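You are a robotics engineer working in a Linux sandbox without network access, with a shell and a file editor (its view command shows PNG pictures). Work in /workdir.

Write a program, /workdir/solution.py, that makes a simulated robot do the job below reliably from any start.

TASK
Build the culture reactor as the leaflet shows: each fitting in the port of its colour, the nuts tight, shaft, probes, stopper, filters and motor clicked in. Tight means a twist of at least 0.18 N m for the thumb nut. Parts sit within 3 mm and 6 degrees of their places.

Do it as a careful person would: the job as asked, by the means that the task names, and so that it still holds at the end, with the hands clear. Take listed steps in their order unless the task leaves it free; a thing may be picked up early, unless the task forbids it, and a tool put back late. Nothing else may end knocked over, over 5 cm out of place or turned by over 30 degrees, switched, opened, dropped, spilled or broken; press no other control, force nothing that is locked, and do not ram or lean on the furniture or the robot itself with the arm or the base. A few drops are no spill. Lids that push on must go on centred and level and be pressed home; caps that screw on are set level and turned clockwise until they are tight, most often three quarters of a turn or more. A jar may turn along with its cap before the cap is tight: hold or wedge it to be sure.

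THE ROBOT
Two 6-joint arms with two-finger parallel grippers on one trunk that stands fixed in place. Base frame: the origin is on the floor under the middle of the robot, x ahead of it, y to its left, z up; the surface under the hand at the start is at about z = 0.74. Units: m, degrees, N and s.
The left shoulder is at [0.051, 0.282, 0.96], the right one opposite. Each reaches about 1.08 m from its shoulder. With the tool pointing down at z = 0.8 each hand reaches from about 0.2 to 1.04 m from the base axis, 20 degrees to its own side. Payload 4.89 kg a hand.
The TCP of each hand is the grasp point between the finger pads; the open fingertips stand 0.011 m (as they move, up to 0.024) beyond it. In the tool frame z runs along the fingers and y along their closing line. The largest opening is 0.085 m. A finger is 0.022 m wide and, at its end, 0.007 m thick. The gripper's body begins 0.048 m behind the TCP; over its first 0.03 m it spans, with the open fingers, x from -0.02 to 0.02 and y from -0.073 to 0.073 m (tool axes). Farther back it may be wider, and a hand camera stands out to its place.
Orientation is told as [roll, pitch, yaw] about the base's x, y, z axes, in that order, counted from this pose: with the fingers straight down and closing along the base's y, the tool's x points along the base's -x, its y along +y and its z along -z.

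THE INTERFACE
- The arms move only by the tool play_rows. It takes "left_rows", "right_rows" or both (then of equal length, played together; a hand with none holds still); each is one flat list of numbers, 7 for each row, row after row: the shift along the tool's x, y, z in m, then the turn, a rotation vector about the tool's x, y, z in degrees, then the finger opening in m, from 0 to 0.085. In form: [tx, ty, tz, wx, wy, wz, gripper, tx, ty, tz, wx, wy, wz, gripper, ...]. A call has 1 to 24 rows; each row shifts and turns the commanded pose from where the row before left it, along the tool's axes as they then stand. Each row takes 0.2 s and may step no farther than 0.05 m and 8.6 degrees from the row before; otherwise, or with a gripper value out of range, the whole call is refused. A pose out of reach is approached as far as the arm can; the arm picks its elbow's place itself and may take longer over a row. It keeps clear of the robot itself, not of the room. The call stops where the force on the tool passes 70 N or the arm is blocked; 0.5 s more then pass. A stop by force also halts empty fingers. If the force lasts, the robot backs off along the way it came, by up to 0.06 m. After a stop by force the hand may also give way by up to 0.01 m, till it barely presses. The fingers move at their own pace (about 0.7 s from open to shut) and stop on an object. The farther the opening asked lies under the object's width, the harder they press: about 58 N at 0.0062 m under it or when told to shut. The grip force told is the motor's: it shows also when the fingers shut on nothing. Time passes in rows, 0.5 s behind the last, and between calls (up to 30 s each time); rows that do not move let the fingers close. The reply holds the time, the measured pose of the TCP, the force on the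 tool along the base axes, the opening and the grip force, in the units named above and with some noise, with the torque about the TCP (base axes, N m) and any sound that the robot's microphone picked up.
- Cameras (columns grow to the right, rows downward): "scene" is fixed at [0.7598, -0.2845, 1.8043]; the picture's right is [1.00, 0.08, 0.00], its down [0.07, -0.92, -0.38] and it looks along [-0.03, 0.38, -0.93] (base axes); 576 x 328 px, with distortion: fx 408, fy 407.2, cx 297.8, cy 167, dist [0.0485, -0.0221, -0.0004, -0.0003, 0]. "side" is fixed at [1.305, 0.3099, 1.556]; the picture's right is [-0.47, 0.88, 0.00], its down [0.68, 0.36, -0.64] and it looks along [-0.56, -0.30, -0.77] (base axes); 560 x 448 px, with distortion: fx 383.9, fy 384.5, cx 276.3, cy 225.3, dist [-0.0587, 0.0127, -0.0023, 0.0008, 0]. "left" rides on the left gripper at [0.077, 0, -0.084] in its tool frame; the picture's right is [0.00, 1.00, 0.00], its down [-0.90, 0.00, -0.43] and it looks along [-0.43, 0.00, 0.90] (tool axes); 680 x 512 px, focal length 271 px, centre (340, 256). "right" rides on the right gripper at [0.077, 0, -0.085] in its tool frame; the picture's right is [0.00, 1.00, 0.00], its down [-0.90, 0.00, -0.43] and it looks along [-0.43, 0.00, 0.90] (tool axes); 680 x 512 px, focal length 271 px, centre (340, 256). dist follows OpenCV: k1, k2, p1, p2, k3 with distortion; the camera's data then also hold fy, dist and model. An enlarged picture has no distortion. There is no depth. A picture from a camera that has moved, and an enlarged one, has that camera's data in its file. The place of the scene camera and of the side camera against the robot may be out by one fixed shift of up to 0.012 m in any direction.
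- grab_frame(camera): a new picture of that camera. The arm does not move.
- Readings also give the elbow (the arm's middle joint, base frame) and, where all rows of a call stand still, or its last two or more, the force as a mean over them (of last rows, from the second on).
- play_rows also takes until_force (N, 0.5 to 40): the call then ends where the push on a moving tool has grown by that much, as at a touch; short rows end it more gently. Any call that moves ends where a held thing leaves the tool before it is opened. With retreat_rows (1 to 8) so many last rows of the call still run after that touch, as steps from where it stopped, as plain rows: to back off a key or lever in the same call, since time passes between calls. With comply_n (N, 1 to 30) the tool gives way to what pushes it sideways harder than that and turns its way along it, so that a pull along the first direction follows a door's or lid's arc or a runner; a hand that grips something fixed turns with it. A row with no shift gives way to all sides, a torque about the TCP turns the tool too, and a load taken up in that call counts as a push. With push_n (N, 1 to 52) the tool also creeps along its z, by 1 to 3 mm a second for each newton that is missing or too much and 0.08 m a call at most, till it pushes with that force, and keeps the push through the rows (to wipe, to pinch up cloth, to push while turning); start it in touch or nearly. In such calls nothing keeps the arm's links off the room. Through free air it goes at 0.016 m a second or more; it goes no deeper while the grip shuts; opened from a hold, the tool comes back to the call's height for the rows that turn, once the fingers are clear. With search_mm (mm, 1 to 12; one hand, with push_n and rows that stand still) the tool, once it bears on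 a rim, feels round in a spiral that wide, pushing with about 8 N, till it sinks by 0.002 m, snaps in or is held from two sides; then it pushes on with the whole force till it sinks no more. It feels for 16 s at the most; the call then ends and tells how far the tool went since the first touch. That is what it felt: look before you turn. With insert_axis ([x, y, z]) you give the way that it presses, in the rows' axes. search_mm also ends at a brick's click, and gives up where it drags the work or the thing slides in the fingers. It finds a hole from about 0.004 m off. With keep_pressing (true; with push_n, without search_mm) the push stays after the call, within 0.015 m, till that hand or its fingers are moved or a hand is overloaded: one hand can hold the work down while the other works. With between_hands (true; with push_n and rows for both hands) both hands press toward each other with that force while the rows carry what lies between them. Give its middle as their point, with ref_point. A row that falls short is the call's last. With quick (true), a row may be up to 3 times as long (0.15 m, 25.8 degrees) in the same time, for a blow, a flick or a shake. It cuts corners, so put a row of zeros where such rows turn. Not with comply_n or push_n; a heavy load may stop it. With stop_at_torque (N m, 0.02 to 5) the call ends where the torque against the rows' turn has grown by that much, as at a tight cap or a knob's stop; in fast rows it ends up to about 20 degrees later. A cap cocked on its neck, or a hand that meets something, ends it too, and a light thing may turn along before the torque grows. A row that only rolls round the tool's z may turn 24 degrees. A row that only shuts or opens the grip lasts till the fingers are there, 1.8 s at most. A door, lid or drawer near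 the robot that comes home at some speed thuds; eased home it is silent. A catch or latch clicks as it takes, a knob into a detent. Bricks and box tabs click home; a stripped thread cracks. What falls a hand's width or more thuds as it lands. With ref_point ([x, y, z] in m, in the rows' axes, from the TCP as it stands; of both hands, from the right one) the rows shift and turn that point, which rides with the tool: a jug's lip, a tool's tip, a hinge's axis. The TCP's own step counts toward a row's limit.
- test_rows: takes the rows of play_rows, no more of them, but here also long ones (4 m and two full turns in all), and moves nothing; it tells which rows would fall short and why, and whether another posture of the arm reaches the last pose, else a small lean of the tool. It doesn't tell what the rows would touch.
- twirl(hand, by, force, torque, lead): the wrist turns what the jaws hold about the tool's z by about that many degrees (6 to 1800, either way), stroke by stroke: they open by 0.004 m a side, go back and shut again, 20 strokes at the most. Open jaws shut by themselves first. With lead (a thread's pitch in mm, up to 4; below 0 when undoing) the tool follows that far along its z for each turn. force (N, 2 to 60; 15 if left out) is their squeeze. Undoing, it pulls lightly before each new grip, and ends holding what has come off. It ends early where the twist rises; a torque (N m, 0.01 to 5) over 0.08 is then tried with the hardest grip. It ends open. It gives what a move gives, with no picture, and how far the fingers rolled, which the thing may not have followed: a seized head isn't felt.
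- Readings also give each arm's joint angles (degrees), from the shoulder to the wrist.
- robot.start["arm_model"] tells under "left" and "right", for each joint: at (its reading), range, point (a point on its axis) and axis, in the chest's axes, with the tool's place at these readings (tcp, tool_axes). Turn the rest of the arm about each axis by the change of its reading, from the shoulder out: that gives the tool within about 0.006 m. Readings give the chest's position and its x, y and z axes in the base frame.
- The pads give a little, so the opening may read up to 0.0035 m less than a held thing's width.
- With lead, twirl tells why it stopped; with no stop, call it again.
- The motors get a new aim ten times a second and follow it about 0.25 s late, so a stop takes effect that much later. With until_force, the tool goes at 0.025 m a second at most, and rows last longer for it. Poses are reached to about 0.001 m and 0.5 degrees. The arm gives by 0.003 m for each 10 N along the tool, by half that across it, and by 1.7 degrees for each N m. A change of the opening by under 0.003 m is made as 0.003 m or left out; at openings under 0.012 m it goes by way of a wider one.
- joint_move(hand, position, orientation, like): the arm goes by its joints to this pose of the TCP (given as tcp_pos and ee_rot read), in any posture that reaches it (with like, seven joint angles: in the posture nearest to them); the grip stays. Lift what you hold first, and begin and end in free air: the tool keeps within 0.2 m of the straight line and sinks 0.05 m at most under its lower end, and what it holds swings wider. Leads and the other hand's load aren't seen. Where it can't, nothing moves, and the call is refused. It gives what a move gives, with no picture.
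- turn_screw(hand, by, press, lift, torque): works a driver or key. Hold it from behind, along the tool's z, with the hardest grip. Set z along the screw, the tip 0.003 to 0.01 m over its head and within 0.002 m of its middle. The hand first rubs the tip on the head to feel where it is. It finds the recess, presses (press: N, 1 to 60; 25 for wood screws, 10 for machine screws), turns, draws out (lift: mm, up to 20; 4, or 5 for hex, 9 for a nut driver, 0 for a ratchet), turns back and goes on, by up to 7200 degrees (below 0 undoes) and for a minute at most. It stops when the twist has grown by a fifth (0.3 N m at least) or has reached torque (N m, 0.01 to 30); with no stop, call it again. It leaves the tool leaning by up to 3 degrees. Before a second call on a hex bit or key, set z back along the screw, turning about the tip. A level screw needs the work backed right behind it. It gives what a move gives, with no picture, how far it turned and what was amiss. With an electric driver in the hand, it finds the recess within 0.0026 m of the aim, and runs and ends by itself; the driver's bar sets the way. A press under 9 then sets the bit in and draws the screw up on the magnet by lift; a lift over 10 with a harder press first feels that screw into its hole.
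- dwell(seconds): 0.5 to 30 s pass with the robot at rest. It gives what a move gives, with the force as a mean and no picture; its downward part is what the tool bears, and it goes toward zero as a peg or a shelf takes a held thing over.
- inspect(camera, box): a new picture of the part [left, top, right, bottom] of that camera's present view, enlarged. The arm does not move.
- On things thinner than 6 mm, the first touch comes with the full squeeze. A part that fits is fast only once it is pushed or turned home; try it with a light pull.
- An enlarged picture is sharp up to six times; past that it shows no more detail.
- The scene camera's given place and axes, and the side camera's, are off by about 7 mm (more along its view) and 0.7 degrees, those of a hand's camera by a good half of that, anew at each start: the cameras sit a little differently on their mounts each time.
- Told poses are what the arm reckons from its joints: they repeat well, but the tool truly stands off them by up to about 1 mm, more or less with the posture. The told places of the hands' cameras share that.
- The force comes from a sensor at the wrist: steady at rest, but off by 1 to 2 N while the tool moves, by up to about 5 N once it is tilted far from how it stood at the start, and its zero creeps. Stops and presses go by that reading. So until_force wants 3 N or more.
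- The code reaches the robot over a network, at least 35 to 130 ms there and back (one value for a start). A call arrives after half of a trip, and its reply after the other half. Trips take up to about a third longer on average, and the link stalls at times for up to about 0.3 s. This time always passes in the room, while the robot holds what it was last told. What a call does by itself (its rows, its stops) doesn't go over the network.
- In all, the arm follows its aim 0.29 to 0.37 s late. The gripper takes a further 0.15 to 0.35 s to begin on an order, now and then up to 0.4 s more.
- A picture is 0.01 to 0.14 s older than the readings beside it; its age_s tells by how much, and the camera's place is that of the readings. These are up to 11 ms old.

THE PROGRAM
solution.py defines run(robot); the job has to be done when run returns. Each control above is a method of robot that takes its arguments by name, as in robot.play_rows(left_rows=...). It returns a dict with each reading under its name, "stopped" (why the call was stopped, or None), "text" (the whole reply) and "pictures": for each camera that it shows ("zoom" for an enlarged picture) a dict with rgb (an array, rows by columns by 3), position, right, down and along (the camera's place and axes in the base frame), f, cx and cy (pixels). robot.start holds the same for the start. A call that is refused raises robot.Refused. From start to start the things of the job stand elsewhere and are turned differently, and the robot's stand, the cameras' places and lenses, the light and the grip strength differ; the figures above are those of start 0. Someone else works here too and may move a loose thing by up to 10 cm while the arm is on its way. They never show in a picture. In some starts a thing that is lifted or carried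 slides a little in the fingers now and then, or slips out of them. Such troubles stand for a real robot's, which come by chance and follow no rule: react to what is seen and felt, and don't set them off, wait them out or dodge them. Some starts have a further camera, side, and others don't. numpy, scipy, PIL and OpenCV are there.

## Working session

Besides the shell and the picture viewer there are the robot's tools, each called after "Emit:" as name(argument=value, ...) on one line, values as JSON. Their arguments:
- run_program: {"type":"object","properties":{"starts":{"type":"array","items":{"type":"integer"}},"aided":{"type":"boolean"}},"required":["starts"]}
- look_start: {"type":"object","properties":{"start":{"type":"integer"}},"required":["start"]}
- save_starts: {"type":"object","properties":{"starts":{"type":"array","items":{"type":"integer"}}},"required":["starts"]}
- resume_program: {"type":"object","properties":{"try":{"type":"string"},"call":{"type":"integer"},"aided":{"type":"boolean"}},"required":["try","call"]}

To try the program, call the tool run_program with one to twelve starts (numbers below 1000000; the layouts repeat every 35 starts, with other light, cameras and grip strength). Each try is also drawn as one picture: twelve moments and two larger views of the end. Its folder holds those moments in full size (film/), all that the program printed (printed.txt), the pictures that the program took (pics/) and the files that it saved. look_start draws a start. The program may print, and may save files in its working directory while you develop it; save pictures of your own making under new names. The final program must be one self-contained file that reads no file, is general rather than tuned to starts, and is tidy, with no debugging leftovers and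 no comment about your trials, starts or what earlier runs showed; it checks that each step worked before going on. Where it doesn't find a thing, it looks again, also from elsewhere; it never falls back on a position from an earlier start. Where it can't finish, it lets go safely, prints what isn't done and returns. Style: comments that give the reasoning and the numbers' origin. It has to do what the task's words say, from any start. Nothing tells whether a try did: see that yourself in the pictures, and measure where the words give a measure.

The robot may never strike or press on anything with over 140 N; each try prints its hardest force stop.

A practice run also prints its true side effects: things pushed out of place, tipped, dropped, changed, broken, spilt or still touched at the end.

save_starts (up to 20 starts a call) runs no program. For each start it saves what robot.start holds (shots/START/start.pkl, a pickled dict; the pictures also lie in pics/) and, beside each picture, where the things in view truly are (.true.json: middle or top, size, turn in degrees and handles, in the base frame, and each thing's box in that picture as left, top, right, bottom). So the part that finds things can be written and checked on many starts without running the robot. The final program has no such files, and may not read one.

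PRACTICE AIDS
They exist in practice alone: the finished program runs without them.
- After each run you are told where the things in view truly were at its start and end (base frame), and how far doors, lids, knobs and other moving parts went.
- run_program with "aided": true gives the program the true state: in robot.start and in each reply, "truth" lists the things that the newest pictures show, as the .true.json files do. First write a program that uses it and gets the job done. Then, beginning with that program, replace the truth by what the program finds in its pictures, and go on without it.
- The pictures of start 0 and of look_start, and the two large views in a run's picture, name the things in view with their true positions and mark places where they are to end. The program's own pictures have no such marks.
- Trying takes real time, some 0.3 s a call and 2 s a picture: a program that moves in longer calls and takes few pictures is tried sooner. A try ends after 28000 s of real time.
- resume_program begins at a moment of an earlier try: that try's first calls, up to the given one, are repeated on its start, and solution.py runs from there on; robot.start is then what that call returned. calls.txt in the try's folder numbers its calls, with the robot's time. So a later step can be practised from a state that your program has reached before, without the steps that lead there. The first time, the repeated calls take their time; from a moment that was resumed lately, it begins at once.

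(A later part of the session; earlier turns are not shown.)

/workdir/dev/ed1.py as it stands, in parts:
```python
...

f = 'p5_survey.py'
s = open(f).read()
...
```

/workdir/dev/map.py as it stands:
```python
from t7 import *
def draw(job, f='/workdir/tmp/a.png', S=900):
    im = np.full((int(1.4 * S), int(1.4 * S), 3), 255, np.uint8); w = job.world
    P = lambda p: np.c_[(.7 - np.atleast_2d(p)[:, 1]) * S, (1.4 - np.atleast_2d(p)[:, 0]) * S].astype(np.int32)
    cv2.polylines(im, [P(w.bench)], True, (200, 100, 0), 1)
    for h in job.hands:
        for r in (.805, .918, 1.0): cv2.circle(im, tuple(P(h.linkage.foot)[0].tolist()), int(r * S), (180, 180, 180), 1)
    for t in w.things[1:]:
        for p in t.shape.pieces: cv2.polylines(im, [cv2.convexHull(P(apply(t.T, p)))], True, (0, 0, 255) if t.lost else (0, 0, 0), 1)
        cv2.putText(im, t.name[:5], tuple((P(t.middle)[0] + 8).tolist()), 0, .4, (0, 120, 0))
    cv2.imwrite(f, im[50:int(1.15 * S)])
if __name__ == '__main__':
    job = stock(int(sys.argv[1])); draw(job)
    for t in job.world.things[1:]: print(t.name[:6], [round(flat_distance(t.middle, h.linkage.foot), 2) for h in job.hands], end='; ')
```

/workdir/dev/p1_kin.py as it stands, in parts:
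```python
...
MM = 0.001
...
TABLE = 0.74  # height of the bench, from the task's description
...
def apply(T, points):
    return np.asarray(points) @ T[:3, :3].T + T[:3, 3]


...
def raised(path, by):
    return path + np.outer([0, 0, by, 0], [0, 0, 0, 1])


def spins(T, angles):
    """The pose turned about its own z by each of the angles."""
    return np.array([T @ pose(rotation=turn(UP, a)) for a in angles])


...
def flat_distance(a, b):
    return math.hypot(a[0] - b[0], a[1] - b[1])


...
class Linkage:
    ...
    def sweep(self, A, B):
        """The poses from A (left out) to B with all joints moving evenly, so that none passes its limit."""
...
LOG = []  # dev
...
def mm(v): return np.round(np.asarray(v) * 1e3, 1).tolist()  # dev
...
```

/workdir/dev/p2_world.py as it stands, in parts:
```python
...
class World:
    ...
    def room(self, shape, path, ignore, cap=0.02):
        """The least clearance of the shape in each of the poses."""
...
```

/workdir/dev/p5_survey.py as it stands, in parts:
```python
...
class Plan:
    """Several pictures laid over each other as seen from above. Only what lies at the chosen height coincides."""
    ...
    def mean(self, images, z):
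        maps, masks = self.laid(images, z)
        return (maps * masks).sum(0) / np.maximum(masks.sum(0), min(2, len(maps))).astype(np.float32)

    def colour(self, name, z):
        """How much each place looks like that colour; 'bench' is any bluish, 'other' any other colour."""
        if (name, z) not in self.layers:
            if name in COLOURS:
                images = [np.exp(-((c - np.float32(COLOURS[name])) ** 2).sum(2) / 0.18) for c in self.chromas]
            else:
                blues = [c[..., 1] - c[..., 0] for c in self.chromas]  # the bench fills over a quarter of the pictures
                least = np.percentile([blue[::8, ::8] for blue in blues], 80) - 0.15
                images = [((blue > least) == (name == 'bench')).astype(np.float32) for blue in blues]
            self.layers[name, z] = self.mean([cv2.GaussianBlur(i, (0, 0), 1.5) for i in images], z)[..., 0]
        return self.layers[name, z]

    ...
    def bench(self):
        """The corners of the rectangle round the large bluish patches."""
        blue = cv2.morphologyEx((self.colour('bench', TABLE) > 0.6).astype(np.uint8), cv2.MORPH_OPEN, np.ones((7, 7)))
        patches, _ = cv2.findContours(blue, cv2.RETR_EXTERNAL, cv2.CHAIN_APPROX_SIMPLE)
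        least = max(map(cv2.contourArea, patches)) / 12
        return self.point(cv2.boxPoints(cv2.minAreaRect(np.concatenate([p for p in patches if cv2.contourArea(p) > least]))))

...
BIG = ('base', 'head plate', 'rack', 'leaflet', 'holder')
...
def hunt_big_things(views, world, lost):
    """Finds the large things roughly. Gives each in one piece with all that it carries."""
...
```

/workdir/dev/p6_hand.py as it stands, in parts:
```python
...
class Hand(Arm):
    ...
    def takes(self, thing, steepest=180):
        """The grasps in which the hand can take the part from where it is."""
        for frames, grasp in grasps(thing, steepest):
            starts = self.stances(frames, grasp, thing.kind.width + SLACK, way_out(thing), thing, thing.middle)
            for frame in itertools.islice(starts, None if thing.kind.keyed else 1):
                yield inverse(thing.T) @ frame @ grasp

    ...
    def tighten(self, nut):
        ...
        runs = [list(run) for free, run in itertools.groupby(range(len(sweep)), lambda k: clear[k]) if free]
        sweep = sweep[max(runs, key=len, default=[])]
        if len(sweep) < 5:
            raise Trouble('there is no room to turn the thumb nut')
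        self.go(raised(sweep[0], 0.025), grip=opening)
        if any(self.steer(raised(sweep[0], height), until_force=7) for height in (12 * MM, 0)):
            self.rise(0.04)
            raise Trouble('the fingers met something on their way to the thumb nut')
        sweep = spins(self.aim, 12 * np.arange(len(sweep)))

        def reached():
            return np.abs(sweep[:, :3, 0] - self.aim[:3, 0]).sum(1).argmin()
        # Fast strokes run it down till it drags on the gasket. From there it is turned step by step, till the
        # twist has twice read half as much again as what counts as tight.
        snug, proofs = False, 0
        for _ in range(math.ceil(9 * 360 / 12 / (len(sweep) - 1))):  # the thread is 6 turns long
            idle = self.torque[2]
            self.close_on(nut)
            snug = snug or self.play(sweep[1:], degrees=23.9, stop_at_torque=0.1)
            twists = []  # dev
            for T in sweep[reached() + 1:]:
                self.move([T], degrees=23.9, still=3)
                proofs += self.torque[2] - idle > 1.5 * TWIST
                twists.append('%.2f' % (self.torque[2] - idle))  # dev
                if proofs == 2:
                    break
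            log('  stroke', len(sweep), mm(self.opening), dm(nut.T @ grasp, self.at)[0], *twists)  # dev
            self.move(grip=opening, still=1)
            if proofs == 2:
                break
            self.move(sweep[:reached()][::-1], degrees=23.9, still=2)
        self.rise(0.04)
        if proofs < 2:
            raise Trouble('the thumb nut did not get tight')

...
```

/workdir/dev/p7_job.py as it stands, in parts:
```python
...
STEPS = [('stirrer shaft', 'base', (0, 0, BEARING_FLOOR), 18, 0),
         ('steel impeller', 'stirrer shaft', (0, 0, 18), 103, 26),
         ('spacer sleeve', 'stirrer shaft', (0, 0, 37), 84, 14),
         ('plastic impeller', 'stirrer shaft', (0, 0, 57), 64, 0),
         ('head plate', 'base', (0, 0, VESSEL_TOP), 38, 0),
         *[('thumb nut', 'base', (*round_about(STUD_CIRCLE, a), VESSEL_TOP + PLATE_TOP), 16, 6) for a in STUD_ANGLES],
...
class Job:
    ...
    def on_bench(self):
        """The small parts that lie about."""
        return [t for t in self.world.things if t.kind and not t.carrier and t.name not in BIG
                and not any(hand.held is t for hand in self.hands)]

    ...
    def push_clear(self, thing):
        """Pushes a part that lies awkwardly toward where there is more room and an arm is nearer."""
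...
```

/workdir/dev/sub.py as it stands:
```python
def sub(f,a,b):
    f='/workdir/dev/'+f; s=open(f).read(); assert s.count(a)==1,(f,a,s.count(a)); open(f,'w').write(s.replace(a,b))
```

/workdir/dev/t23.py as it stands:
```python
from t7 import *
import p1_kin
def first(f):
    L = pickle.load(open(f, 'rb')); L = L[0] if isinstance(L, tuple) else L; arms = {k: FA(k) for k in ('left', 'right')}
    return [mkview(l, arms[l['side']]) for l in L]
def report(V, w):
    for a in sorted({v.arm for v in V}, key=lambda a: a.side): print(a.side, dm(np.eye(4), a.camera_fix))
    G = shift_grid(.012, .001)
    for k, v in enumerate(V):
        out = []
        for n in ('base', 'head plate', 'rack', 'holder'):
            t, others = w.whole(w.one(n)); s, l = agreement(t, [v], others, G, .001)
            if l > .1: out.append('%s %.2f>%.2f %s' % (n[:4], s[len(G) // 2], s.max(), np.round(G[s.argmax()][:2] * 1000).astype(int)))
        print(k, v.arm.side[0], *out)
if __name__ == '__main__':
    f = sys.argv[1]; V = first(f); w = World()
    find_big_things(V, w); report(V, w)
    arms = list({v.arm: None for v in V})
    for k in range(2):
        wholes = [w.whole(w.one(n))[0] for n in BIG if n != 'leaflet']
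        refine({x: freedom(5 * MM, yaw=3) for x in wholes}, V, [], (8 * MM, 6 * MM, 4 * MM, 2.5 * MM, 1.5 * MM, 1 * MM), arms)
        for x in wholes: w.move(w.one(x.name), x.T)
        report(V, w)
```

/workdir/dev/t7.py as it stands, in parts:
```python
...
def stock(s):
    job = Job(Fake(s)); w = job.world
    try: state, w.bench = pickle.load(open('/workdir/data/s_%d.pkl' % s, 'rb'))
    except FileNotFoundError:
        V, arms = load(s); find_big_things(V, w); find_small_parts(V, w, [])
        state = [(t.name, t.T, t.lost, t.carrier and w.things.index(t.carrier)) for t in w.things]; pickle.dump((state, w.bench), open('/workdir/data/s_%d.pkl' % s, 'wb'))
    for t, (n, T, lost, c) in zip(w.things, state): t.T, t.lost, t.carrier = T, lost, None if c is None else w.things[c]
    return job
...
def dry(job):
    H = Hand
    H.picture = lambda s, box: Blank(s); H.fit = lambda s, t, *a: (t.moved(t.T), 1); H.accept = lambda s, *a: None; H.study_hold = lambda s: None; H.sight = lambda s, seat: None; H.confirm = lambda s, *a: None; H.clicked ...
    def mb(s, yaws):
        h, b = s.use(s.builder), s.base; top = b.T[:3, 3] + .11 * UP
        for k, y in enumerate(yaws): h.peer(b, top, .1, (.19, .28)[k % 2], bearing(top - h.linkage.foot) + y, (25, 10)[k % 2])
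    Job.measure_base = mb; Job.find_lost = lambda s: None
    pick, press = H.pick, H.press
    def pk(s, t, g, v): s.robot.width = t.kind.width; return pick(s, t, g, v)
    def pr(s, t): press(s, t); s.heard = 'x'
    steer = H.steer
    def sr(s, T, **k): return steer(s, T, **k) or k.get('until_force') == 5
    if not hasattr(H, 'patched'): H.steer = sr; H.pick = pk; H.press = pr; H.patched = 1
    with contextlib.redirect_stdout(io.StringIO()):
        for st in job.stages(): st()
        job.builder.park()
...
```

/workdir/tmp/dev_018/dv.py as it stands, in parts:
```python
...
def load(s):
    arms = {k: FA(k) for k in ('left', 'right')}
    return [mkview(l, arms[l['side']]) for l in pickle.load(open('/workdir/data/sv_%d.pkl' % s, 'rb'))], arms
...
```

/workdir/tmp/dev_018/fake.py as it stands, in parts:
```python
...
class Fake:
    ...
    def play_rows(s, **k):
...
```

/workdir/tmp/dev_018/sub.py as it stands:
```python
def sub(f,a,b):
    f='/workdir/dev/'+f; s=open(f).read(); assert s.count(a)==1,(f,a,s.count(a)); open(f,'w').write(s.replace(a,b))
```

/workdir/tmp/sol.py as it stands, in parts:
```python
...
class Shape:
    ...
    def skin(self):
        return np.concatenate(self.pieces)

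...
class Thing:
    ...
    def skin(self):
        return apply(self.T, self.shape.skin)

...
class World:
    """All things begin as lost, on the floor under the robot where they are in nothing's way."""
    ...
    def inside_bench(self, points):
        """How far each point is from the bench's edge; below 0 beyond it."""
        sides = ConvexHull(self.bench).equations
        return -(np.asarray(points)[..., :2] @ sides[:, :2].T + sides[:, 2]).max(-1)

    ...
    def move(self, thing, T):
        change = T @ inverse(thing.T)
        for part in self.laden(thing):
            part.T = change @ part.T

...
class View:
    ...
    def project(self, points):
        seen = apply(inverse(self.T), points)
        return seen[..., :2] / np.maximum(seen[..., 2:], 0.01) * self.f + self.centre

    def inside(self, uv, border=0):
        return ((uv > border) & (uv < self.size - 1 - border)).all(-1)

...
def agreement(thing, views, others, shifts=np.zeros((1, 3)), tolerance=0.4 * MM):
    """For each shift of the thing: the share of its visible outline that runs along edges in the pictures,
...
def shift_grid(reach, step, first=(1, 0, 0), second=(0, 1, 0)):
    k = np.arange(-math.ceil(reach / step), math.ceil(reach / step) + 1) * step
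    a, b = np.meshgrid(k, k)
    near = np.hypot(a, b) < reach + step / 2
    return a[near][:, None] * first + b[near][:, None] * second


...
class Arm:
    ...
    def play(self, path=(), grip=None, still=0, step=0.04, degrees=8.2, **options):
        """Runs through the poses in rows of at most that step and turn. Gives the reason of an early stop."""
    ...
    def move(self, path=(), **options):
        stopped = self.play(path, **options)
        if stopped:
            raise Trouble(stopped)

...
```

View /workdir/tmp/a.png

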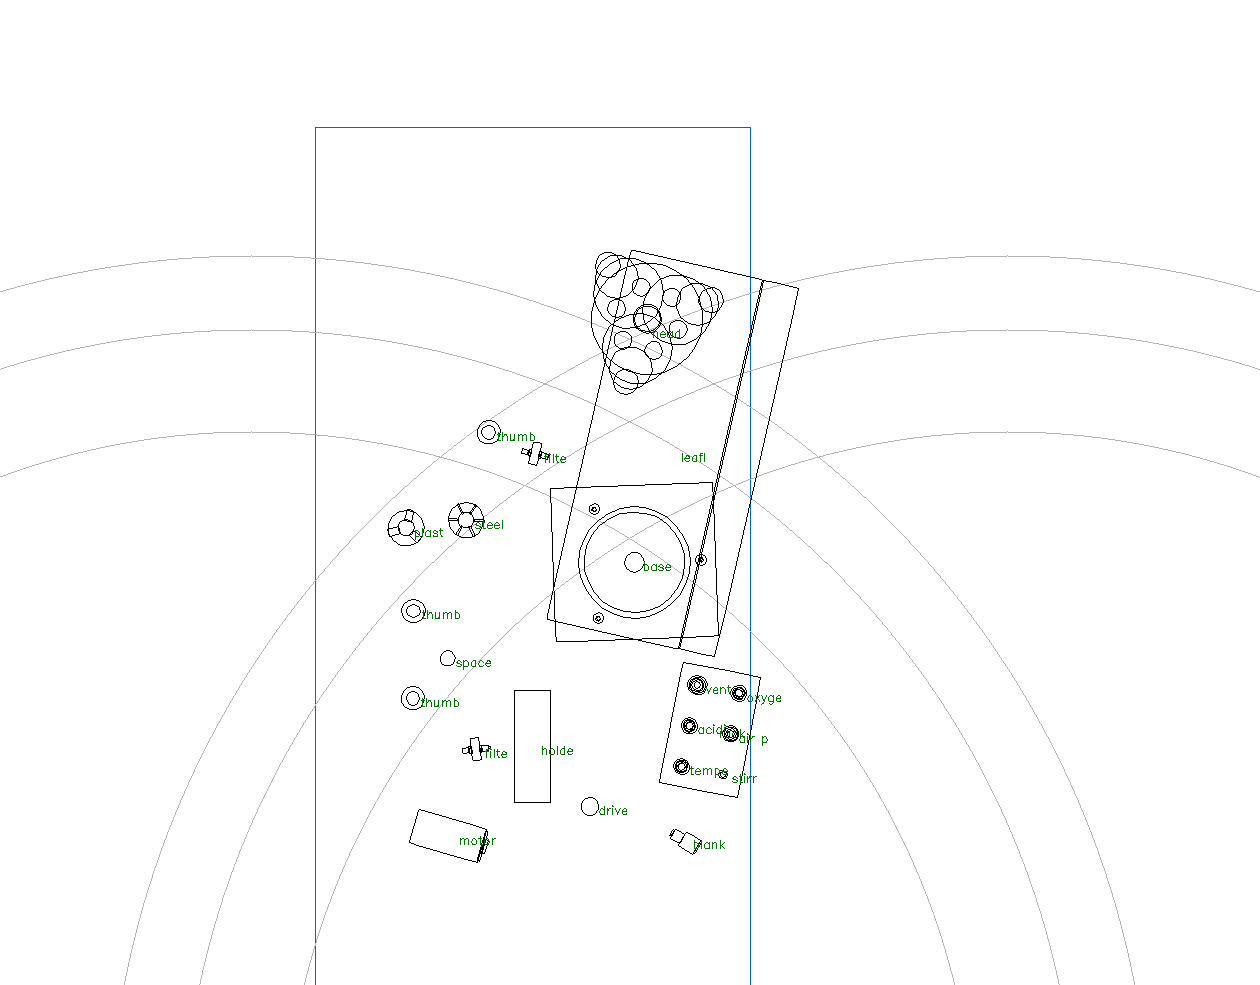

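```bash
cd /workdir/dev; cat fake.py; cat p1_kin.py | sed -n 60,180p
```

```text
"""stub robot: checks row limits and reach only"""
import pickle
from p1_kin import *
class Fake:
    class Refused(Exception): pass
    def __init__(s, start=0):
        s.start = pickle.load(open('/workdir/shots/%d/start.pkl' % start, 'rb')); s.r = {k: v for k, v in s.start.items() if k != 'pictures'}; s.r['stopped'] = None; s.r['text'] = ''
        s.T = {h: pose(s.r[h + '_tcp_pos'], Rotation.from_euler('xyz', s.r[h + '_ee_rot'], degrees=True).as_matrix() @ FINGERS_DOWN) for h in ('left', 'right')}; s.n = 0; s.width = 0
    def play_rows(s, **k):
        for h, sg in (('left', 1), ('right', -1)):
            if h + '_rows' in k:
                rows = np.reshape(k[h + '_rows'], (-1, 7)); assert 1 <= len(rows) <= 24
                for r in rows:
                    assert np.linalg.norm(r[:3]) <= .05 and np.linalg.norm(r[3:6]) <= (24 if np.abs(r[[0, 1, 2, 3, 4]]).max() == 0 else 8.6) and 0 <= r[6] <= .085, r
                    s.T[h] = s.T[h] @ pose(r[:3], Rotation.from_rotvec(r[3:6], degrees=True).as_matrix()); s.n += 1
                    q = Linkage((.06, .42 * sg, .96)).joints(s.T[h])[0][0]; assert q[2] > .1 and abs(q[5]) < 2.97, q
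                s.r[h + '_tcp_pos'] = s.T[h][:3, 3]; s.r[h + '_ee_rot'] = Rotation.from_matrix(s.T[h][:3, :3] @ FINGERS_DOWN).as_euler('xyz', degrees=True); s.r[h + '_opening'] = r[6] or s.width
        return dict(s.r)
    def inspect(s, camera, box): return dict(pictures=dict(zoom=s.start['pictures'][camera]))
    def twirl(s, **k): return dict(s.r, stopped='torque')


def raised(path, by):
    return path + np.outer([0, 0, by, 0], [0, 0, 0, 1])


def spins(T, angles):
    """The pose turned about its own z by each of the angles."""
    return np.array([T @ pose(rotation=turn(UP, a)) for a in angles])


def standing(x, y, z=TABLE, yaw=0.0):
    return pose((x, y, z), turn(UP, yaw))


def flat_distance(a, b):
    return math.hypot(a[0] - b[0], a[1] - b[1])


def motion(A, B):
    """The shift and the turn (a rotation vector in degrees) from A to B, in A's axes."""
    T = inverse(A) @ B
    return np.r_[T[:3, 3], Rotation.from_matrix(T[:3, :3]).as_rotvec(degrees=True)]


def line(A, B, step=0.01, degrees=4.0):
    """The poses from A (left out) straight to B."""
    w = Rotation.from_matrix(A[:3, :3].T @ B[:3, :3]).as_rotvec()
    d = B[:3, 3] - A[:3, 3]
    n = max(1, math.ceil(np.linalg.norm(d) / step - 1e-6), math.ceil(np.degrees(np.linalg.norm(w)) / degrees - 1e-6))
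    k = np.arange(1, n + 1)[:, None] / n
    path = np.tile(np.eye(4), (n, 1, 1))
    path[:, :3, :3] = A[:3, :3] @ Rotation.from_rotvec(k * w).as_matrix()
    path[:, :3, 3] = A[:3, 3] + k * d
    return path


FINGERS_DOWN = np.diag([-1.0, 1.0, -1.0])  # the tool's axes at roll = pitch = yaw = 0


def hand_axes(yaw, lean=0.0, roll=0.0):
    """Tool axes with the camera looking toward `yaw`. A positive lean swings the fingers the same way, which
    brings the camera underneath; a roll makes one finger lower than the other."""
    return turn(UP, yaw) @ turn((1, 0, 0), roll) @ turn((0, 1, 0), -lean) @ FINGERS_DOWN


def tip_length(opening):
    """How far the fingertips stand beyond the TCP. The fingers swing on 57.5 mm links, which gives the
    11 mm (open) to 24 mm of the robot's description."""
    return math.sqrt(0.0575 ** 2 - (opening / 2 - 0.0057) ** 2) - 0.033


# ---------------------------------------------------------------- arm geometry

class Linkage:
    """Closed-form kinematics of one arm with the elbow up; lengths as in robot.start["arm_model"]."""
    UPPER, FORE, SIDE, WRIST, TOOL = 0.425, 0.392, 0.134, 0.1, 0.242
    # Turn, shoulder, elbow, wrist pitch, wrist tilt and roll. The elbow stays 14 degrees from straight and the
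    # wrist 30 from lined up, where the arm follows badly; the roll ends 3 degrees short of the allowed 170.
    LOW = np.radians([-165, -90, 14, -60, -60, -167])
    HIGH = np.radians([165, 108, 155, 268, 60, 167])

    def __init__(self, foot):
        self.foot = np.asarray(foot, float)
        self.side = -self.SIDE * np.sign(foot[1])  # the wrist sits toward the robot's middle

    def joints(self, path):
        """Joint angles for the poses, and whether each pose is within reach."""
        path = path.reshape(-1, 4, 4)
        W = path[:, :3, 3] - self.TOOL * path[:, :3, 2] - self.foot
        out = np.sqrt(np.maximum(W[:, 0] ** 2 + W[:, 1] ** 2 - self.SIDE ** 2, 1e-6))
        q = np.empty((len(path), 6))
        q[:, 0] = np.arctan2(W[:, 1], W[:, 0]) - np.arctan2(self.side, out)
        M = Rotation.from_euler('z', -q[:, :1]).as_matrix() @ path[:, :3, :3] @ FINGERS_DOWN
        pitch = np.arctan2(M[:, 0, 2], M[:, 2, 2])
        x, z = out - self.WRIST * np.cos(pitch), W[:, 2] + self.WRIST * np.sin(pitch)
        bend = (x * x + z * z - self.UPPER ** 2 - self.FORE ** 2) / (2 * self.UPPER * self.FORE)
        q[:, 2] = np.arccos(np.clip(bend, -1, 1))
        q[:, 1] = np.arctan2(x, z) - np.arctan2(self.FORE * np.sin(q[:, 2]), self.UPPER + self.FORE * np.cos(q[:, 2]))
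        q[:, 3] = q[:, 1] + q[:, 2] - pitch
        q[:, 4] = -np.arcsin(np.clip(M[:, 1, 2], -1, 1))
        q[:, 5] = np.arctan2(M[:, 1, 0], M[:, 1, 1])
        return q, ((q >= self.LOW) & (q <= self.HIGH)).all(1) & (out > 0.2)

    def reaches(self, path):
        q, ok = self.joints(path)
        return bool(ok.all()) and (len(q) < 2 or np.abs(np.diff(q[:, 5])).max() < math.pi)

    def chain(self, q):
        """Elbow, forearm's end, two wrist points and tool pose for rows of joint angles."""
        def in_plane(a):
            return np.stack([np.sin(a), 0 * a, np.cos(a)], 1)
        pitch = q[:, 1] + q[:, 2] - q[:, 3]
        elbow = self.UPPER * in_plane(q[:, 1])
        fore = elbow + self.FORE * in_plane(q[:, 1] + q[:, 2])
        first = fore + [0, self.side, 0]
        second = first + self.WRIST * in_plane(pitch + math.pi / 2)
        swing = Rotation.from_euler('z', q[:, :1])
        points = [swing.apply(p) + self.foot for p in (elbow, fore, first, second)]
        path = np.tile(np.eye(4), (len(q), 1, 1))
        wrist = Rotation.from_euler('YXZ', np.stack([pitch, q[:, 4], q[:, 5]], 1))
        path[:, :3, :3] = (swing * wrist).as_matrix() @ FINGERS_DOWN
        path[:, :3, 3] = points[3] + self.TOOL * path[:, :3, 2]
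        return points, path

    def sweep(self, A, B):
        """The poses from A (left out) to B with all joints moving evenly, so that none passes its limit."""
        (a, b), _ = self.joints(np.stack([A, B]))
        n = max(1, math.ceil(np.abs((b - a) * [3, 3, 3, 1.5, 1.5, 1]).max() / math.radians(4)))
        path = self.chain(a + (b - a) * np.arange(1, n + 1)[:, None] / n)[1]
        path[-1] = B
        return path


LOG = []  # dev
def log(*a):  # dev
    for f in LOG: f(*a)  # dev
def mm(v): return np.round(np.asarray(v) * 1e3, 1).tolist()  # dev
def dm(A, B): m = motion(A, B); return mm(A[:3, :3] @ m[:3]), np.round(A[:3, :3] @ m[3:], 1).tolist()  # dev
```

```bash
cd /workdir/dev; cat > t24.py <<'E'
from t23 import *
V = first(sys.argv[1]); P = Plan(V)
im = P.mean([v.rgb.astype(np.float32) for v in V], TABLE)[..., ::-1]
b = np.repeat(P.colour('bench', TABLE)[..., None], 3, 2) * 255
cv2.imwrite('/workdir/tmp/a.png', np.hstack([im, b]).astype(np.uint8))
for v, c in zip(V, P.chromas): print(v.arm.side, np.percentile(c[..., 1] - c[..., 0], [5, 20, 50, 80, 95]).round(2))
E
./py t24.py /workdir/log/022_start24/sv1.pkl
```

```text
right [-0.77 -0.69 -0.59 -0.11 -0.06]
right [-0.8  -0.65 -0.59 -0.34  0.  ]
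right [-0.64 -0.38 -0.31 -0.01  0.05]
right [-0.4  -0.31 -0.08 -0.02  0.02]
right [-0.72 -0.32 -0.09 -0.01  0.03]
right [-0.75 -0.65 -0.23 -0.05 -0.01]
left [-0.58 -0.54 -0.46  0.12  0.17]
left [-0.58 -0.53 -0.46  0.16  0.2 ]
left [-0.51 -0.3   0.04  0.15  0.18]
left [-0.2  -0.09  0.11  0.15  0.18]
left [-0.56 -0.19  0.06  0.13  0.15]
left [-0.56 -0.52 -0.08  0.13  0.17]
```

View /workdir/tmp/a.png

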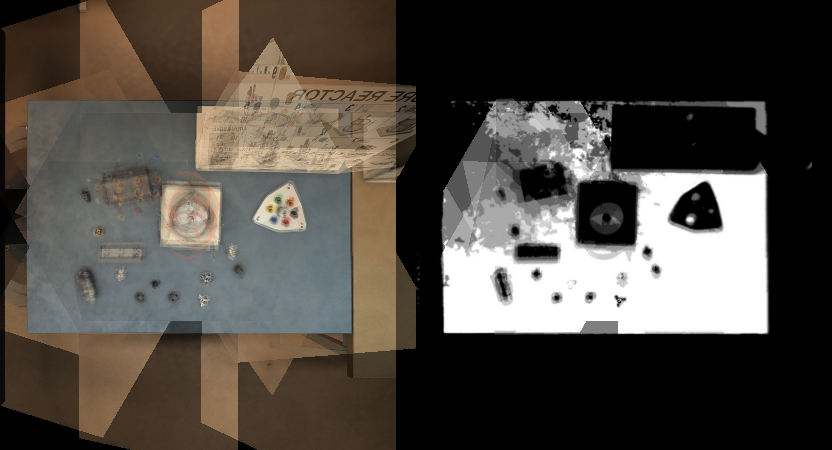

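```bash
cd /workdir/dev; cat > ed.py <<'E'
from sub import sub
sub('p5_survey.py', """                blues = [c[..., 1] - c[..., 0] for c in self.chromas]  # the bench fills over a quarter of the pictures
                least = np.percentile([blue[::8, ::8] for blue in blues], 80) - 0.15
                images = [((blue > least) == (name == 'bench')).astype(np.float32) for blue in blues]
""", """                # The bench fills over a fifth of what a camera has seen, and each camera has its own cast.
                blues = [(view.arm, c[..., 1] - c[..., 0]) for view, c in zip(self.views, self.chromas)]
                least = {arm: np.percentile([b[::8, ::8] for a, b in blues if a is arm], 85) - 0.15 for arm, _ in blues}
                images = [((blue > least[arm]) == (name == 'bench')).astype(np.float32) for arm, blue in blues]
""")
E
./py ed.py; cat > t25.py <<'E'
from t23 import *
import glob
fs = {}
for f in sorted(glob.glob('/workdir/log/*/sv1.pkl')): fs[int(f.split('start')[1].split('/')[0])] = f
for s in sorted(fs)[int(sys.argv[1])::2]:
    V = first(fs[s]); w = World(); w.bench = Plan(V).bench(); b = w.bench
    wholes = hunt_big_things(V, w, [w.one(n) for n in BIG]); L = w.one('leaflet')
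    d = [np.linalg.norm(b[1] - b[0]), np.linalg.norm(b[2] - b[1])]
    print(s, np.round(sorted(d), 3), 'leaflet %.2f' % agreement(L, V, [t for t in wholes if t.name != 'leaflet'], shift_grid(.01, .002), .003)[0].max(), 'inside', np.round(np.sort(w.inside_bench(apply(L.T, np.array([[-.21, 0, 0], [.21, 0, 0], [-.21, .18, 0], [.21, .18, 0]])))), 2), 'gap %.2f' % min(KDTree(L.skin[:, :2]).query(t.skin[:, :2])[0].min() for t in wholes if t.name != 'leaflet'), flush=True)
E
(./py t25.py 0 > /workdir/tmp/o1.txt 2>&1 &  ./py t25.py 1 > /workdir/tmp/o2.txt 2>&1; wait); cat /workdir/tmp/o1.txt /workdir/tmp/o2.txt | sort -n
```

```text
0 [0.697 0.975] leaflet 0.62 inside [-0.    0.01  0.04  0.22] gap 0.13
2 [0.689 0.973] leaflet 0.63 inside [0.02 0.04 0.13 0.22] gap 0.06
3 [0.692 0.963] leaflet 0.70 inside [0.04 0.04 0.12 0.22] gap 0.04
5 [0.698 0.955] leaflet 0.57 inside [0.01 0.02 0.03 0.21] gap 0.01
6 [0.693 0.972] leaflet 0.67 inside [0.01 0.01 0.04 0.22] gap 0.07
7 [0.692 0.904] leaflet 0.61 inside [-0.06 -0.06  0.03  0.21] gap 0.05
8 [0.696 0.912] leaflet 0.51 inside [-0.03 -0.03  0.03  0.21] gap 0.06
9 [0.693 0.969] leaflet 0.69 inside [0.04 0.05 0.06 0.24] gap 0.05
10 [0.706 0.971] leaflet 0.49 inside [0.02 0.03 0.03 0.21] gap 0.08
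11 [0.699 0.972] leaflet 0.53 inside [0.02 0.03 0.05 0.21] gap 0.04
12 [0.695 0.972] leaflet 0.69 inside [0.05 0.05 0.07 0.23] gap 0.06
14 [0.698 0.969] leaflet 0.77 inside [0.01 0.01 0.04 0.22] gap 0.03
15 [0.694 0.967] leaflet 0.57 inside [0.02 0.03 0.04 0.21] gap 0.03
16 [0.699 0.96 ] leaflet 0.72 inside [0.03 0.03 0.04 0.21] gap 0.04
17 [0.706 0.969] leaflet 0.65 inside [0.03 0.04 0.06 0.21] gap 0.04
18 [0.694 0.963] leaflet 0.44 inside [0.03 0.03 0.04 0.21] gap 0.05
19 [0.693 0.955] leaflet 0.59 inside [0.02 0.04 0.04 0.22] gap 0.07
20 [0.703 0.957] leaflet 0.70 inside [0.02 0.02 0.04 0.22] gap 0.03
21 [0.7   0.914] leaflet 0.47 inside [0.01 0.02 0.05 0.23] gap 0.05
22 [0.699 0.975] leaflet 0.74 inside [0.04 0.04 0.06 0.24] gap 0.06
23 [0.704 0.959] leaflet 0.50 inside [0.01 0.02 0.05 0.23] gap 0.07
24 [0.696 0.972] leaflet 0.68 inside [0.02 0.04 0.05 0.2 ] gap 0.03
25 [0.699 0.969] leaflet 0.66 inside [0.04 0.04 0.06 0.24] gap 0.06
26 [0.7   0.965] leaflet 0.74 inside [0.04 0.04 0.11 0.22] gap 0.04
```

```bash
cd /workdir/dev; cat > ed.py <<'E'
from sub import sub
sub('fake.py', "s.r[h + '_opening'] = r[6] or s.width", "s.r[h + '_opening'] = r[6] or s.width; s.r[h + '_wrist_torque'] = [0, 0, 0 if r[6] else .5]")
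sub('t7.py', "H.pick = pk; H.press = pr;", "H.tighten = lambda s, n, f=H.tighten: (setattr(s.robot, 'width', .026), f(s, n)); H.pick = pk; H.press = pr;")
E
./py ed.py; ./py t19.py /workdir/log/022_start24/sv1.pkl; (./py t7.py 6 10 12 14 15 16 17 > /workdir/tmp/o1.txt 2>&1 &  ./py t7.py 18 19 20 21 23 24 25 > /workdir/tmp/o2.txt 2>&1; wait); cat /workdir/tmp/o1.txt /workdir/tmp/o2.txt | cut -c1-420
```

```text
24 cpu 52 worst 2 [0.5, 0.4, -1.8] [0.3, -0.8, 5.1] left 0
6 right cpu 7 rows 1456 MOVE plast r 22 | head  22 | TROUBLE the thumb nut did not get tight | TROUBLE the thumb nut did not get tight | FAIL the thumb nut could not be fitted
10 left cpu 13 rows 1499 draw [-30.0, 30.0, 0.0] ['motor'] | MOVE motor l 90 | stirr 12 | MOVE steel l 12 | head  22 | TROUBLE the thumb nut did not get tight | TROUBLE the thumb nut did not get tight | FAIL the thumb nut could not be fitted
12 left cpu 5 rows 1351 stirr 22 | TROUBLE the thumb nut did not get tight | TROUBLE the thumb nut did not get tight | FAIL the thumb nut could not be fitted
14 left cpu 5 rows 1389 draw [-20.0, 10.0, 0.0] [] | head  12 | TROUBLE the thumb nut did not get tight | TROUBLE the thumb nut did not get tight | FAIL the thumb nut could not be fitted
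15 left cpu 8 rows 1491 draw [-120.0, 50.0, 0.0] ['steel impeller'] | MOVE steel l 0 | head  30 | TROUBLE the thumb nut did not get tight | TROUBLE the thumb nut did not get tight | FAIL the thumb nut could not be fitted
16 right cpu 9 rows 1442 MOVE space r 12 | head  22 | MOVE thumb r 12 | TROUBLE the thumb nut did not get tight | TROUBLE the thumb nut did not get tight | FAIL the thumb nut could not be fitted
17 left cpu 7 rows 1485 draw [-80.0, 100.0, 0.0] [] | stirr 12 | MOVE space l 22 | head  45 | TROUBLE the thumb nut did not get tight | TROUBLE the thumb nut did not get tight | FAIL the thumb nut could not be fitted
18 left cpu 14 rows 1567 draw [-50.0, 50.0, 0.0] ['plastic impeller', 'thumb nut'] | MOVE plast l 0 | MOVE thumb l 0 | stirr 12 | head  30 | TROUBLE the thumb nut did not get tight | TROUBLE the thumb nut did not get tight | FAIL the thumb nut could not be fitted
19 left cpu 11 rows 1516 draw [-110.0, 20.0, 0.0] ['spacer sleeve', 'thumb nut'] | MOVE space l 0 | MOVE thumb l 0 | stirr 12 | head  30 | TROUBLE the thumb nut did not get tight | TROUBLE the thumb nut did not get tight | FAIL the thumb nut could not be fitted
20 left cpu 5 rows 1386 draw [-20.0, 0.0, 0.0] [] | head  12 | TROUBLE the thumb nut did not get tight | TROUBLE the thumb nut did not get tight | FAIL the thumb nut could not be fitted
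21 left cpu 13 rows 1654 draw [-60.0, 50.0, 0.0] ['steel impeller', 'thumb nut'] | MOVE steel l 0 | MOVE thumb l 0 | MOVE head  l 38 | TROUBLE the thumb nut did not get tight | TROUBLE the thumb nut did not get tight | FAIL the thumb nut could not be fitted
23 left cpu 8 rows 1475 draw [-30.0, -10.0, -0.0] [] | MOVE steel l 12 | head  22 | TROUBLE the thumb nut did not get tight | TROUBLE the thumb nut did not get tight | FAIL the thumb nut could not be fitted
24 right cpu 11 rows 1477 MOVE steel r 12 | MOVE plast r 12 | head  30 | TROUBLE the thumb nut did not get tight | TROUBLE the thumb nut did not get tight | FAIL the thumb nut could not be fitted
25 right cpu 6 rows 1539 MOVE head  l 38 | TROUBLE the thumb nut did not get tight | TROUBLE the thumb nut did not get tight | FAIL the thumb nut could not be fitted
```

```bash
cd /workdir/dev; cat > ed.py <<'E'
from sub import sub
sub('fake.py', "    def play_rows(s, **k):\n", "    def play_rows(s, **k):\n        if 'stop_at_torque' in k: return dict(s.r, stopped='torque')\n")
E
./py ed.py; ./py t7.py 12 | cut -c1-300
```

```text
12 left cpu 4 rows 538 stirr 22 | TROUBLE [ 1.00000000e-07  2.00000000e-07 -1.00000000e-07 -2.00000000e-07
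 -0.00000000e+00  1.19999987e+01  0.00000000e+00] : flat}, **options))['stopped']
                        ~~~~~~~~~~~~~~~~~~~~^^^^^^^^^^^^^^^^^^^^^^^^^^^^^^^^^^^^^^^^^^
  File "/workdir/dev/fake.py", line 15, in play_rows
    assert np.linalg.norm(r[:3]) <= .05 and np.linalg.norm(r[3:6]) <= (24 if np.abs(r[[0, 1, 2, 3, 4]]).max() == 0 else 8.6) and 0 <= r[6] <= .085, r
           ^^^^^^^^^^^^^^^^^^^^^^^^^^^^^^^^^^^^^^^^^^^^^^^^^^^^^^^^^^^^^^^^^^^^^^^^^^^^^^^^^^^^^^^^^^^^^^^^^^^^^^^^^^^^^^^^^^^^^^^^^^^^^^^^^^^^^^^
AssertionError: [ 1.00000000e-07  2.00000000e-07 -1.00000000e-07 -2.00000000e-07
 -0.00000000e+00  1.19999987e+01  0.00000000e+00]
 | TROUBLE [ 1.0000000e-07  2.0000000e-07 -1.0000000e-07 -2.0000000e-07
 -0.0000000e+00  1.9199999e+01  0.0000000e+00] '_rows': flat}, **options))['stopped']
                        ~~~~~~~~~~~~~~~~~~~~^^^^^^^^^^^^^^^^^^^^^^^^^^^^^^^^^^^^^^^^^^
  File "/workdir/dev/fake.py", line 15, in play_rows
    assert np.linalg.norm(r[:3]) <= .05 and np.linalg.norm(r[3:6]) <= (24 if np.abs(r[[0, 1, 2, 3, 4]]).max() == 0 else 8.6) and 0 <= r[6] <= .085, r
           ^^^^^^^^^^^^^^^^^^^^^^^^^^^^^^^^^^^^^^^^^^^^^^^^^^^^^^^^^^^^^^^^^^^^^^^^^^^^^^^^^^^^^^^^^^^^^^^^^^^^^^^^^^^^^^^^^^^^^^^^^^^^^^^^^^^^^^^
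AssertionError: [ 1.0000000e-07  2.0000000e-07 -1.0000000e-07 -2.0000000e-07
 -0.0000000e+00  1.9199999e+01  0.0000000e+00]
 | FAIL the thumb nut could not be fitted
```

```bash
cd /workdir/dev; cat > ed.py <<'E'
from sub import sub
sub('p6_hand.py', """        sweep = spins(self.aim, 12 * np.arange(len(sweep)))

        def reached():
            return np.abs(sweep[:, :3, 0] - self.aim[:3, 0]).sum(1).argmin()
""", """
        def reached():
            return np.abs(sweep[:, :3, 0] - self.aim[:3, 0]).sum(1).argmin()

        def rolls():
            \"\"\"The sweep about the tool's z as it now stands: only rows that do nothing but roll may turn 24 degrees.\"\"\"
            return spins(self.aim, 12 * (np.arange(len(sweep)) - reached()))
""")
sub('p6_hand.py', "self.play(sweep[1:], degrees=23.9", "self.play(rolls()[1:], degrees=23.9")
sub('p6_hand.py', "for T in sweep[reached() + 1:]:", "for T in rolls()[reached() + 1:]:")
sub('p6_hand.py', "self.move(sweep[:reached()][::-1], degrees", "self.move(rolls()[:reached()][::-1], degrees")
E
./py ed.py; (./py t7.py 6 10 12 14 15 16 17 > /workdir/tmp/o1.txt 2>&1 &  ./py t7.py 18 19 20 21 23 24 25 > /workdir/tmp/o2.txt 2>&1; wait); cat /workdir/tmp/o1.txt /workdir/tmp/o2.txt | cut -c1-420
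```

```text
6 right cpu 30 rows 1937 MOVE plast r 22 | head  22 | MOVE thumb r 12 | MOVE blank r 90 | blank 30 | filte 38 | filte 52 | MOVE motor r 60
10 left cpu 23 rows 1866 draw [-30.0, 30.0, 0.0] ['motor'] | MOVE motor l 90 | stirr 12 | MOVE steel l 12 | head  22 | blank 30 | oxyge 12 | air p 12 | filte 30 | filte 30 | MOVE motor l 60
12 left cpu 34 rows 1824 stirr 22 | MOVE thumb l 22 | MOVE blank l 90 | blank 60 | tempe 12 | oxyge 12 | air p 12 | filte 52 | filte 45 | MOVE motor l 60
14 left cpu 17 rows 1779 draw [-20.0, 10.0, 0.0] [] | head  12 | blank 30 | filte 30 | filte 52 | MOVE motor l 60
15 left cpu 26 rows 2032 draw [-120.0, 50.0, 0.0] ['steel impeller'] | MOVE steel l 0 | head  30 | MOVE drive r 0 | blank 45 | oxyge 12 | air p 12 | filte 30 | filte 52 | MOVE motor l 60
16 right cpu 36 rows 2061 MOVE space r 12 | head  22 | MOVE thumb r 12 | MOVE thumb r 12 | MOVE thumb r 38 | MOVE blank r 90 | blank 30 | filte 52 | MOVE filte r 90 | filte 45 | MOVE motor r 60
17 left cpu 30 rows 2140 draw [-80.0, 100.0, 0.0] [] | stirr 12 | MOVE space l 22 | head  45 | MOVE thumb l 12 | MOVE thumb l 12 | blank 60 | oxyge 12 | air p 12 | MOVE filte l 105 | filte 38 | MOVE filte l 105 | filte 45 | MOVE motor l 60
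18 left cpu 232 rows 1675 draw [-50.0, 50.0, 0.0] ['plastic impeller', 'thumb nut'] | MOVE plast l 0 | MOVE thumb l 0 | stirr 12 | head  30 | blank 30 | oxyge 22 | vent  12 | air p 12 | filte 30 | TROUBLE there is no way to bring the filter to its place | TROUBLE there is no way to bring the filter to its place | FAIL the filter could not be fitted
19 left cpu 26 rows 2014 draw [-110.0, 20.0, 0.0] ['spacer sleeve', 'thumb nut'] | MOVE space l 0 | MOVE thumb l 0 | stirr 12 | head  30 | blank 45 | oxyge 12 | air p 12 | filte 38 | MOVE filte l 90 | filte 30 | MOVE motor l 60
20 left cpu 33 rows 1830 draw [-20.0, 0.0, 0.0] [] | head  12 | MOVE thumb l 12 | blank 30 | filte 30 | MOVE filte l 90 | filte 38 | MOVE motor l 60
21 left cpu 33 rows 2089 draw [-60.0, 50.0, 0.0] ['steel impeller', 'thumb nut'] | MOVE steel l 0 | MOVE thumb l 0 | MOVE head  l 38 | MOVE thumb l 12 | blank 52 | filte 30 | filte 45 | MOVE motor l 60
23 left cpu 58 rows 1936 draw [-30.0, -10.0, -0.0] [] | MOVE steel l 12 | head  22 | blank 30 | filte 30 | filte 30 | MOVE motor l 105 | MOVE motor l 60
24 right cpu 39 rows 1927 MOVE steel r 12 | MOVE plast r 12 | head  30 | MOVE thumb r 22 | blank 45 | filte 38 | MOVE filte r 90 | filte 30 | MOVE motor r 60
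25 right cpu 27 rows 2068 MOVE head  l 38 | MOVE thumb r 22 | MOVE thumb r 30 | blank 60 | filte 60 | filte 30 | MOVE motor r 60
```

```bash
cd /workdir/dev; cat > t26.py <<'E'
from map import *
import p7_job
s = int(sys.argv[1]); job = stock(s); n = int(sys.argv[2]); p7_job.STEPS[:] = p7_job.STEPS[:n]
dry(job); draw(job); r = job.robot; job.robot = None
for h in job.hands: h.robot = None
pickle.dump((job, r.T), open('/workdir/tmp/job.pkl', 'wb'))
for t in job.on_bench(): print(t.name, mm(t.middle), [round(flat_distance(t.middle, h.linkage.foot), 2) for h in job.hands], [len(list(h.takes(t))) for h in job.hands])
E
./py t26.py 18 16
```

```text
filter [676.8, 50.2, 752.3] [0.72, 0.78] [0, 0]
motor [615.2, -146.7, 759.0] [0.79, 0.62] [60, 60]
```

View /workdir/tmp/a.png

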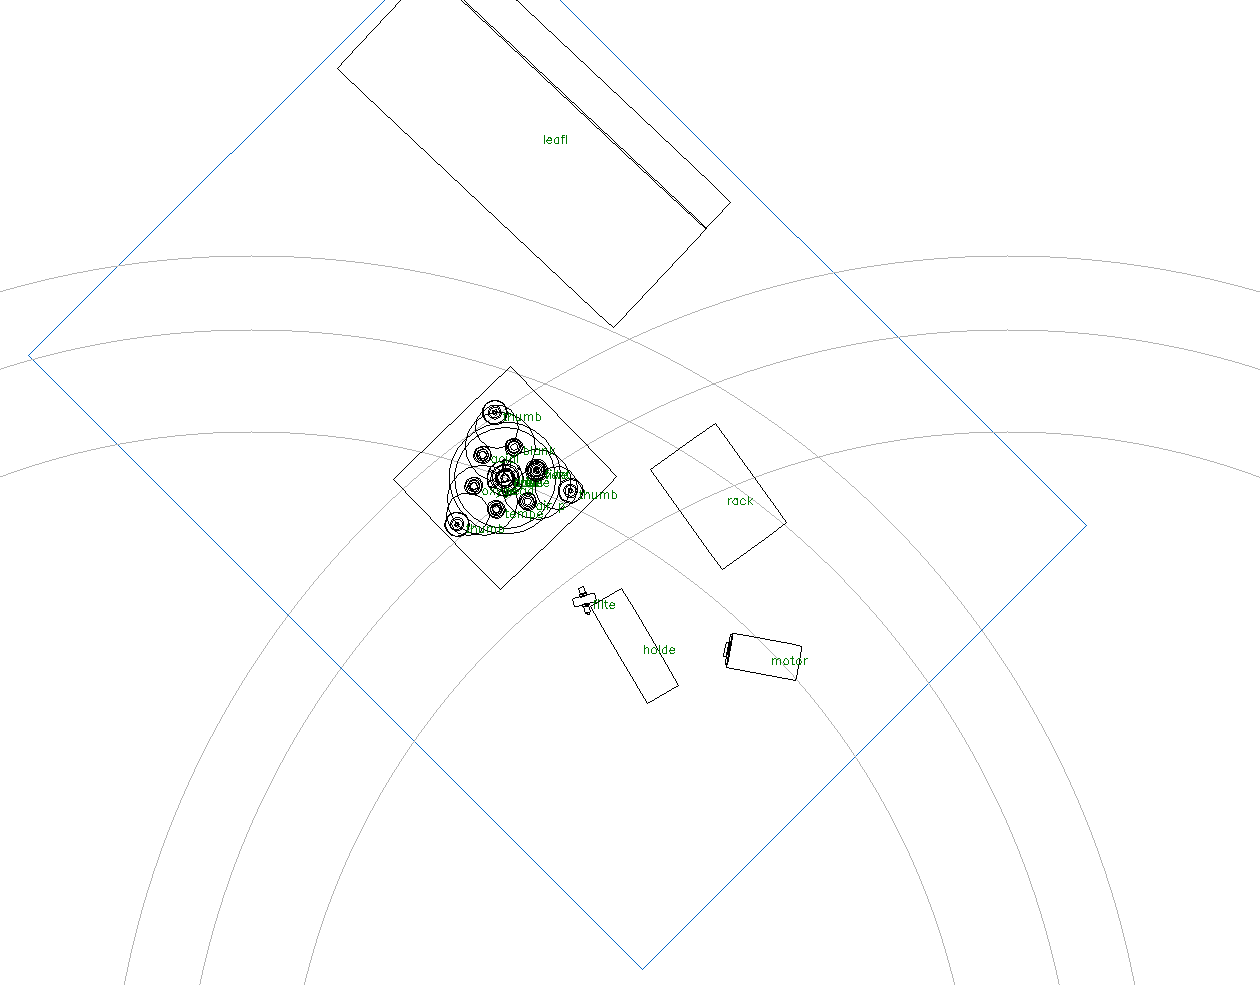

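```bash
cd /workdir/dev; cat > t27.py <<'E'
from map import *
def loadjob():
    job, T = pickle.load(open('/workdir/tmp/job.pkl', 'rb')); r = Fake(0); r.T = T; job.robot = r
    for h in job.hands: h.robot = r
    import p7_job; st = p7_job.STEPS[:]; p7_job.STEPS[:] = []; ts = Job.take_stock; Job.take_stock = lambda s: None; dry(job); p7_job.STEPS[:] = st
    p1_kin.LOG[:] = [lambda *a: a[0].strip() in ('off', 'risen') or print(*a)]
    return job
if __name__ == '__main__':
    job = loadjob(); f = [t for t in job.on_bench() if t.name == 'filter'][0]; w = job.world
    print(w.room(f.shape, raised(f.T[None], 3 * MM), [f]), f.T.round(3))
    t0 = time.process_time(); print(job.push_clear(f), time.process_time() - t0, mm(f.middle), [len(list(h.takes(f))) for h in job.hands])
E
./py t27.py; grep -n "def room" -B3 -A22 p2_world.py; cat > t28.py <<'E'
from t23 import *
V = first('/workdir/log/022_start18/sv1.pkl'); p = np.array([.677, .05, .752]); out = []
for v in V:
    u = v.project(p)
    if v.inside(u, 50): x, y = u.astype(int); out.append(cv2.resize(v.rgb[y - 50:y + 50, x - 50:x + 50, ::-1], None, fx=3, fy=3, interpolation=cv2.INTER_CUBIC))
cv2.imwrite('/workdir/tmp/b.png', np.hstack(out))
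E
./py t28.py
```

```text
[0.00214602] [[ 0.    -0.265  0.964  0.662]
 [ 0.     0.964  0.265  0.046]
 [-1.     0.     0.     0.752]
 [ 0.     0.     0.     1.   ]]
False 77.69107879900001 [676.8, 50.2, 752.3] [0, 0]
445-            room = np.minimum(room, thing.shape.distance(apply(inverse(thing.T), flat), cap + margin) - margin)
446-        return room.reshape(points.shape[:-1])
447-
448:    def room(self, shape, path, ignore, cap=0.02):
449-        """The least clearance of the shape in each of the poses."""
450-        skins = shape.skin @ path[:, :3, :3].transpose(0, 2, 1) + path[:, None, :3, 3]
451-        room = self.clearance(skins, ignore, cap).min(1)
452-        slim = [t.skin for t in self.near(skins.reshape(-1, 3), cap, ignore) if not t.shape.margin]
453-        if slim:  # a stud could pass between the shape's points, so the things' points are tried as well
454-            slim = np.concatenate(slim)
455-            for k, (T, skin) in enumerate(zip(path, skins)):
456-                points = slim[within(slim, bounds(skin), cap)]
457-                if len(points) and room[k] > 0:
458-                    room[k] = min(room[k], shape.distance(apply(inverse(T), points), cap).min())
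459-        return room
```

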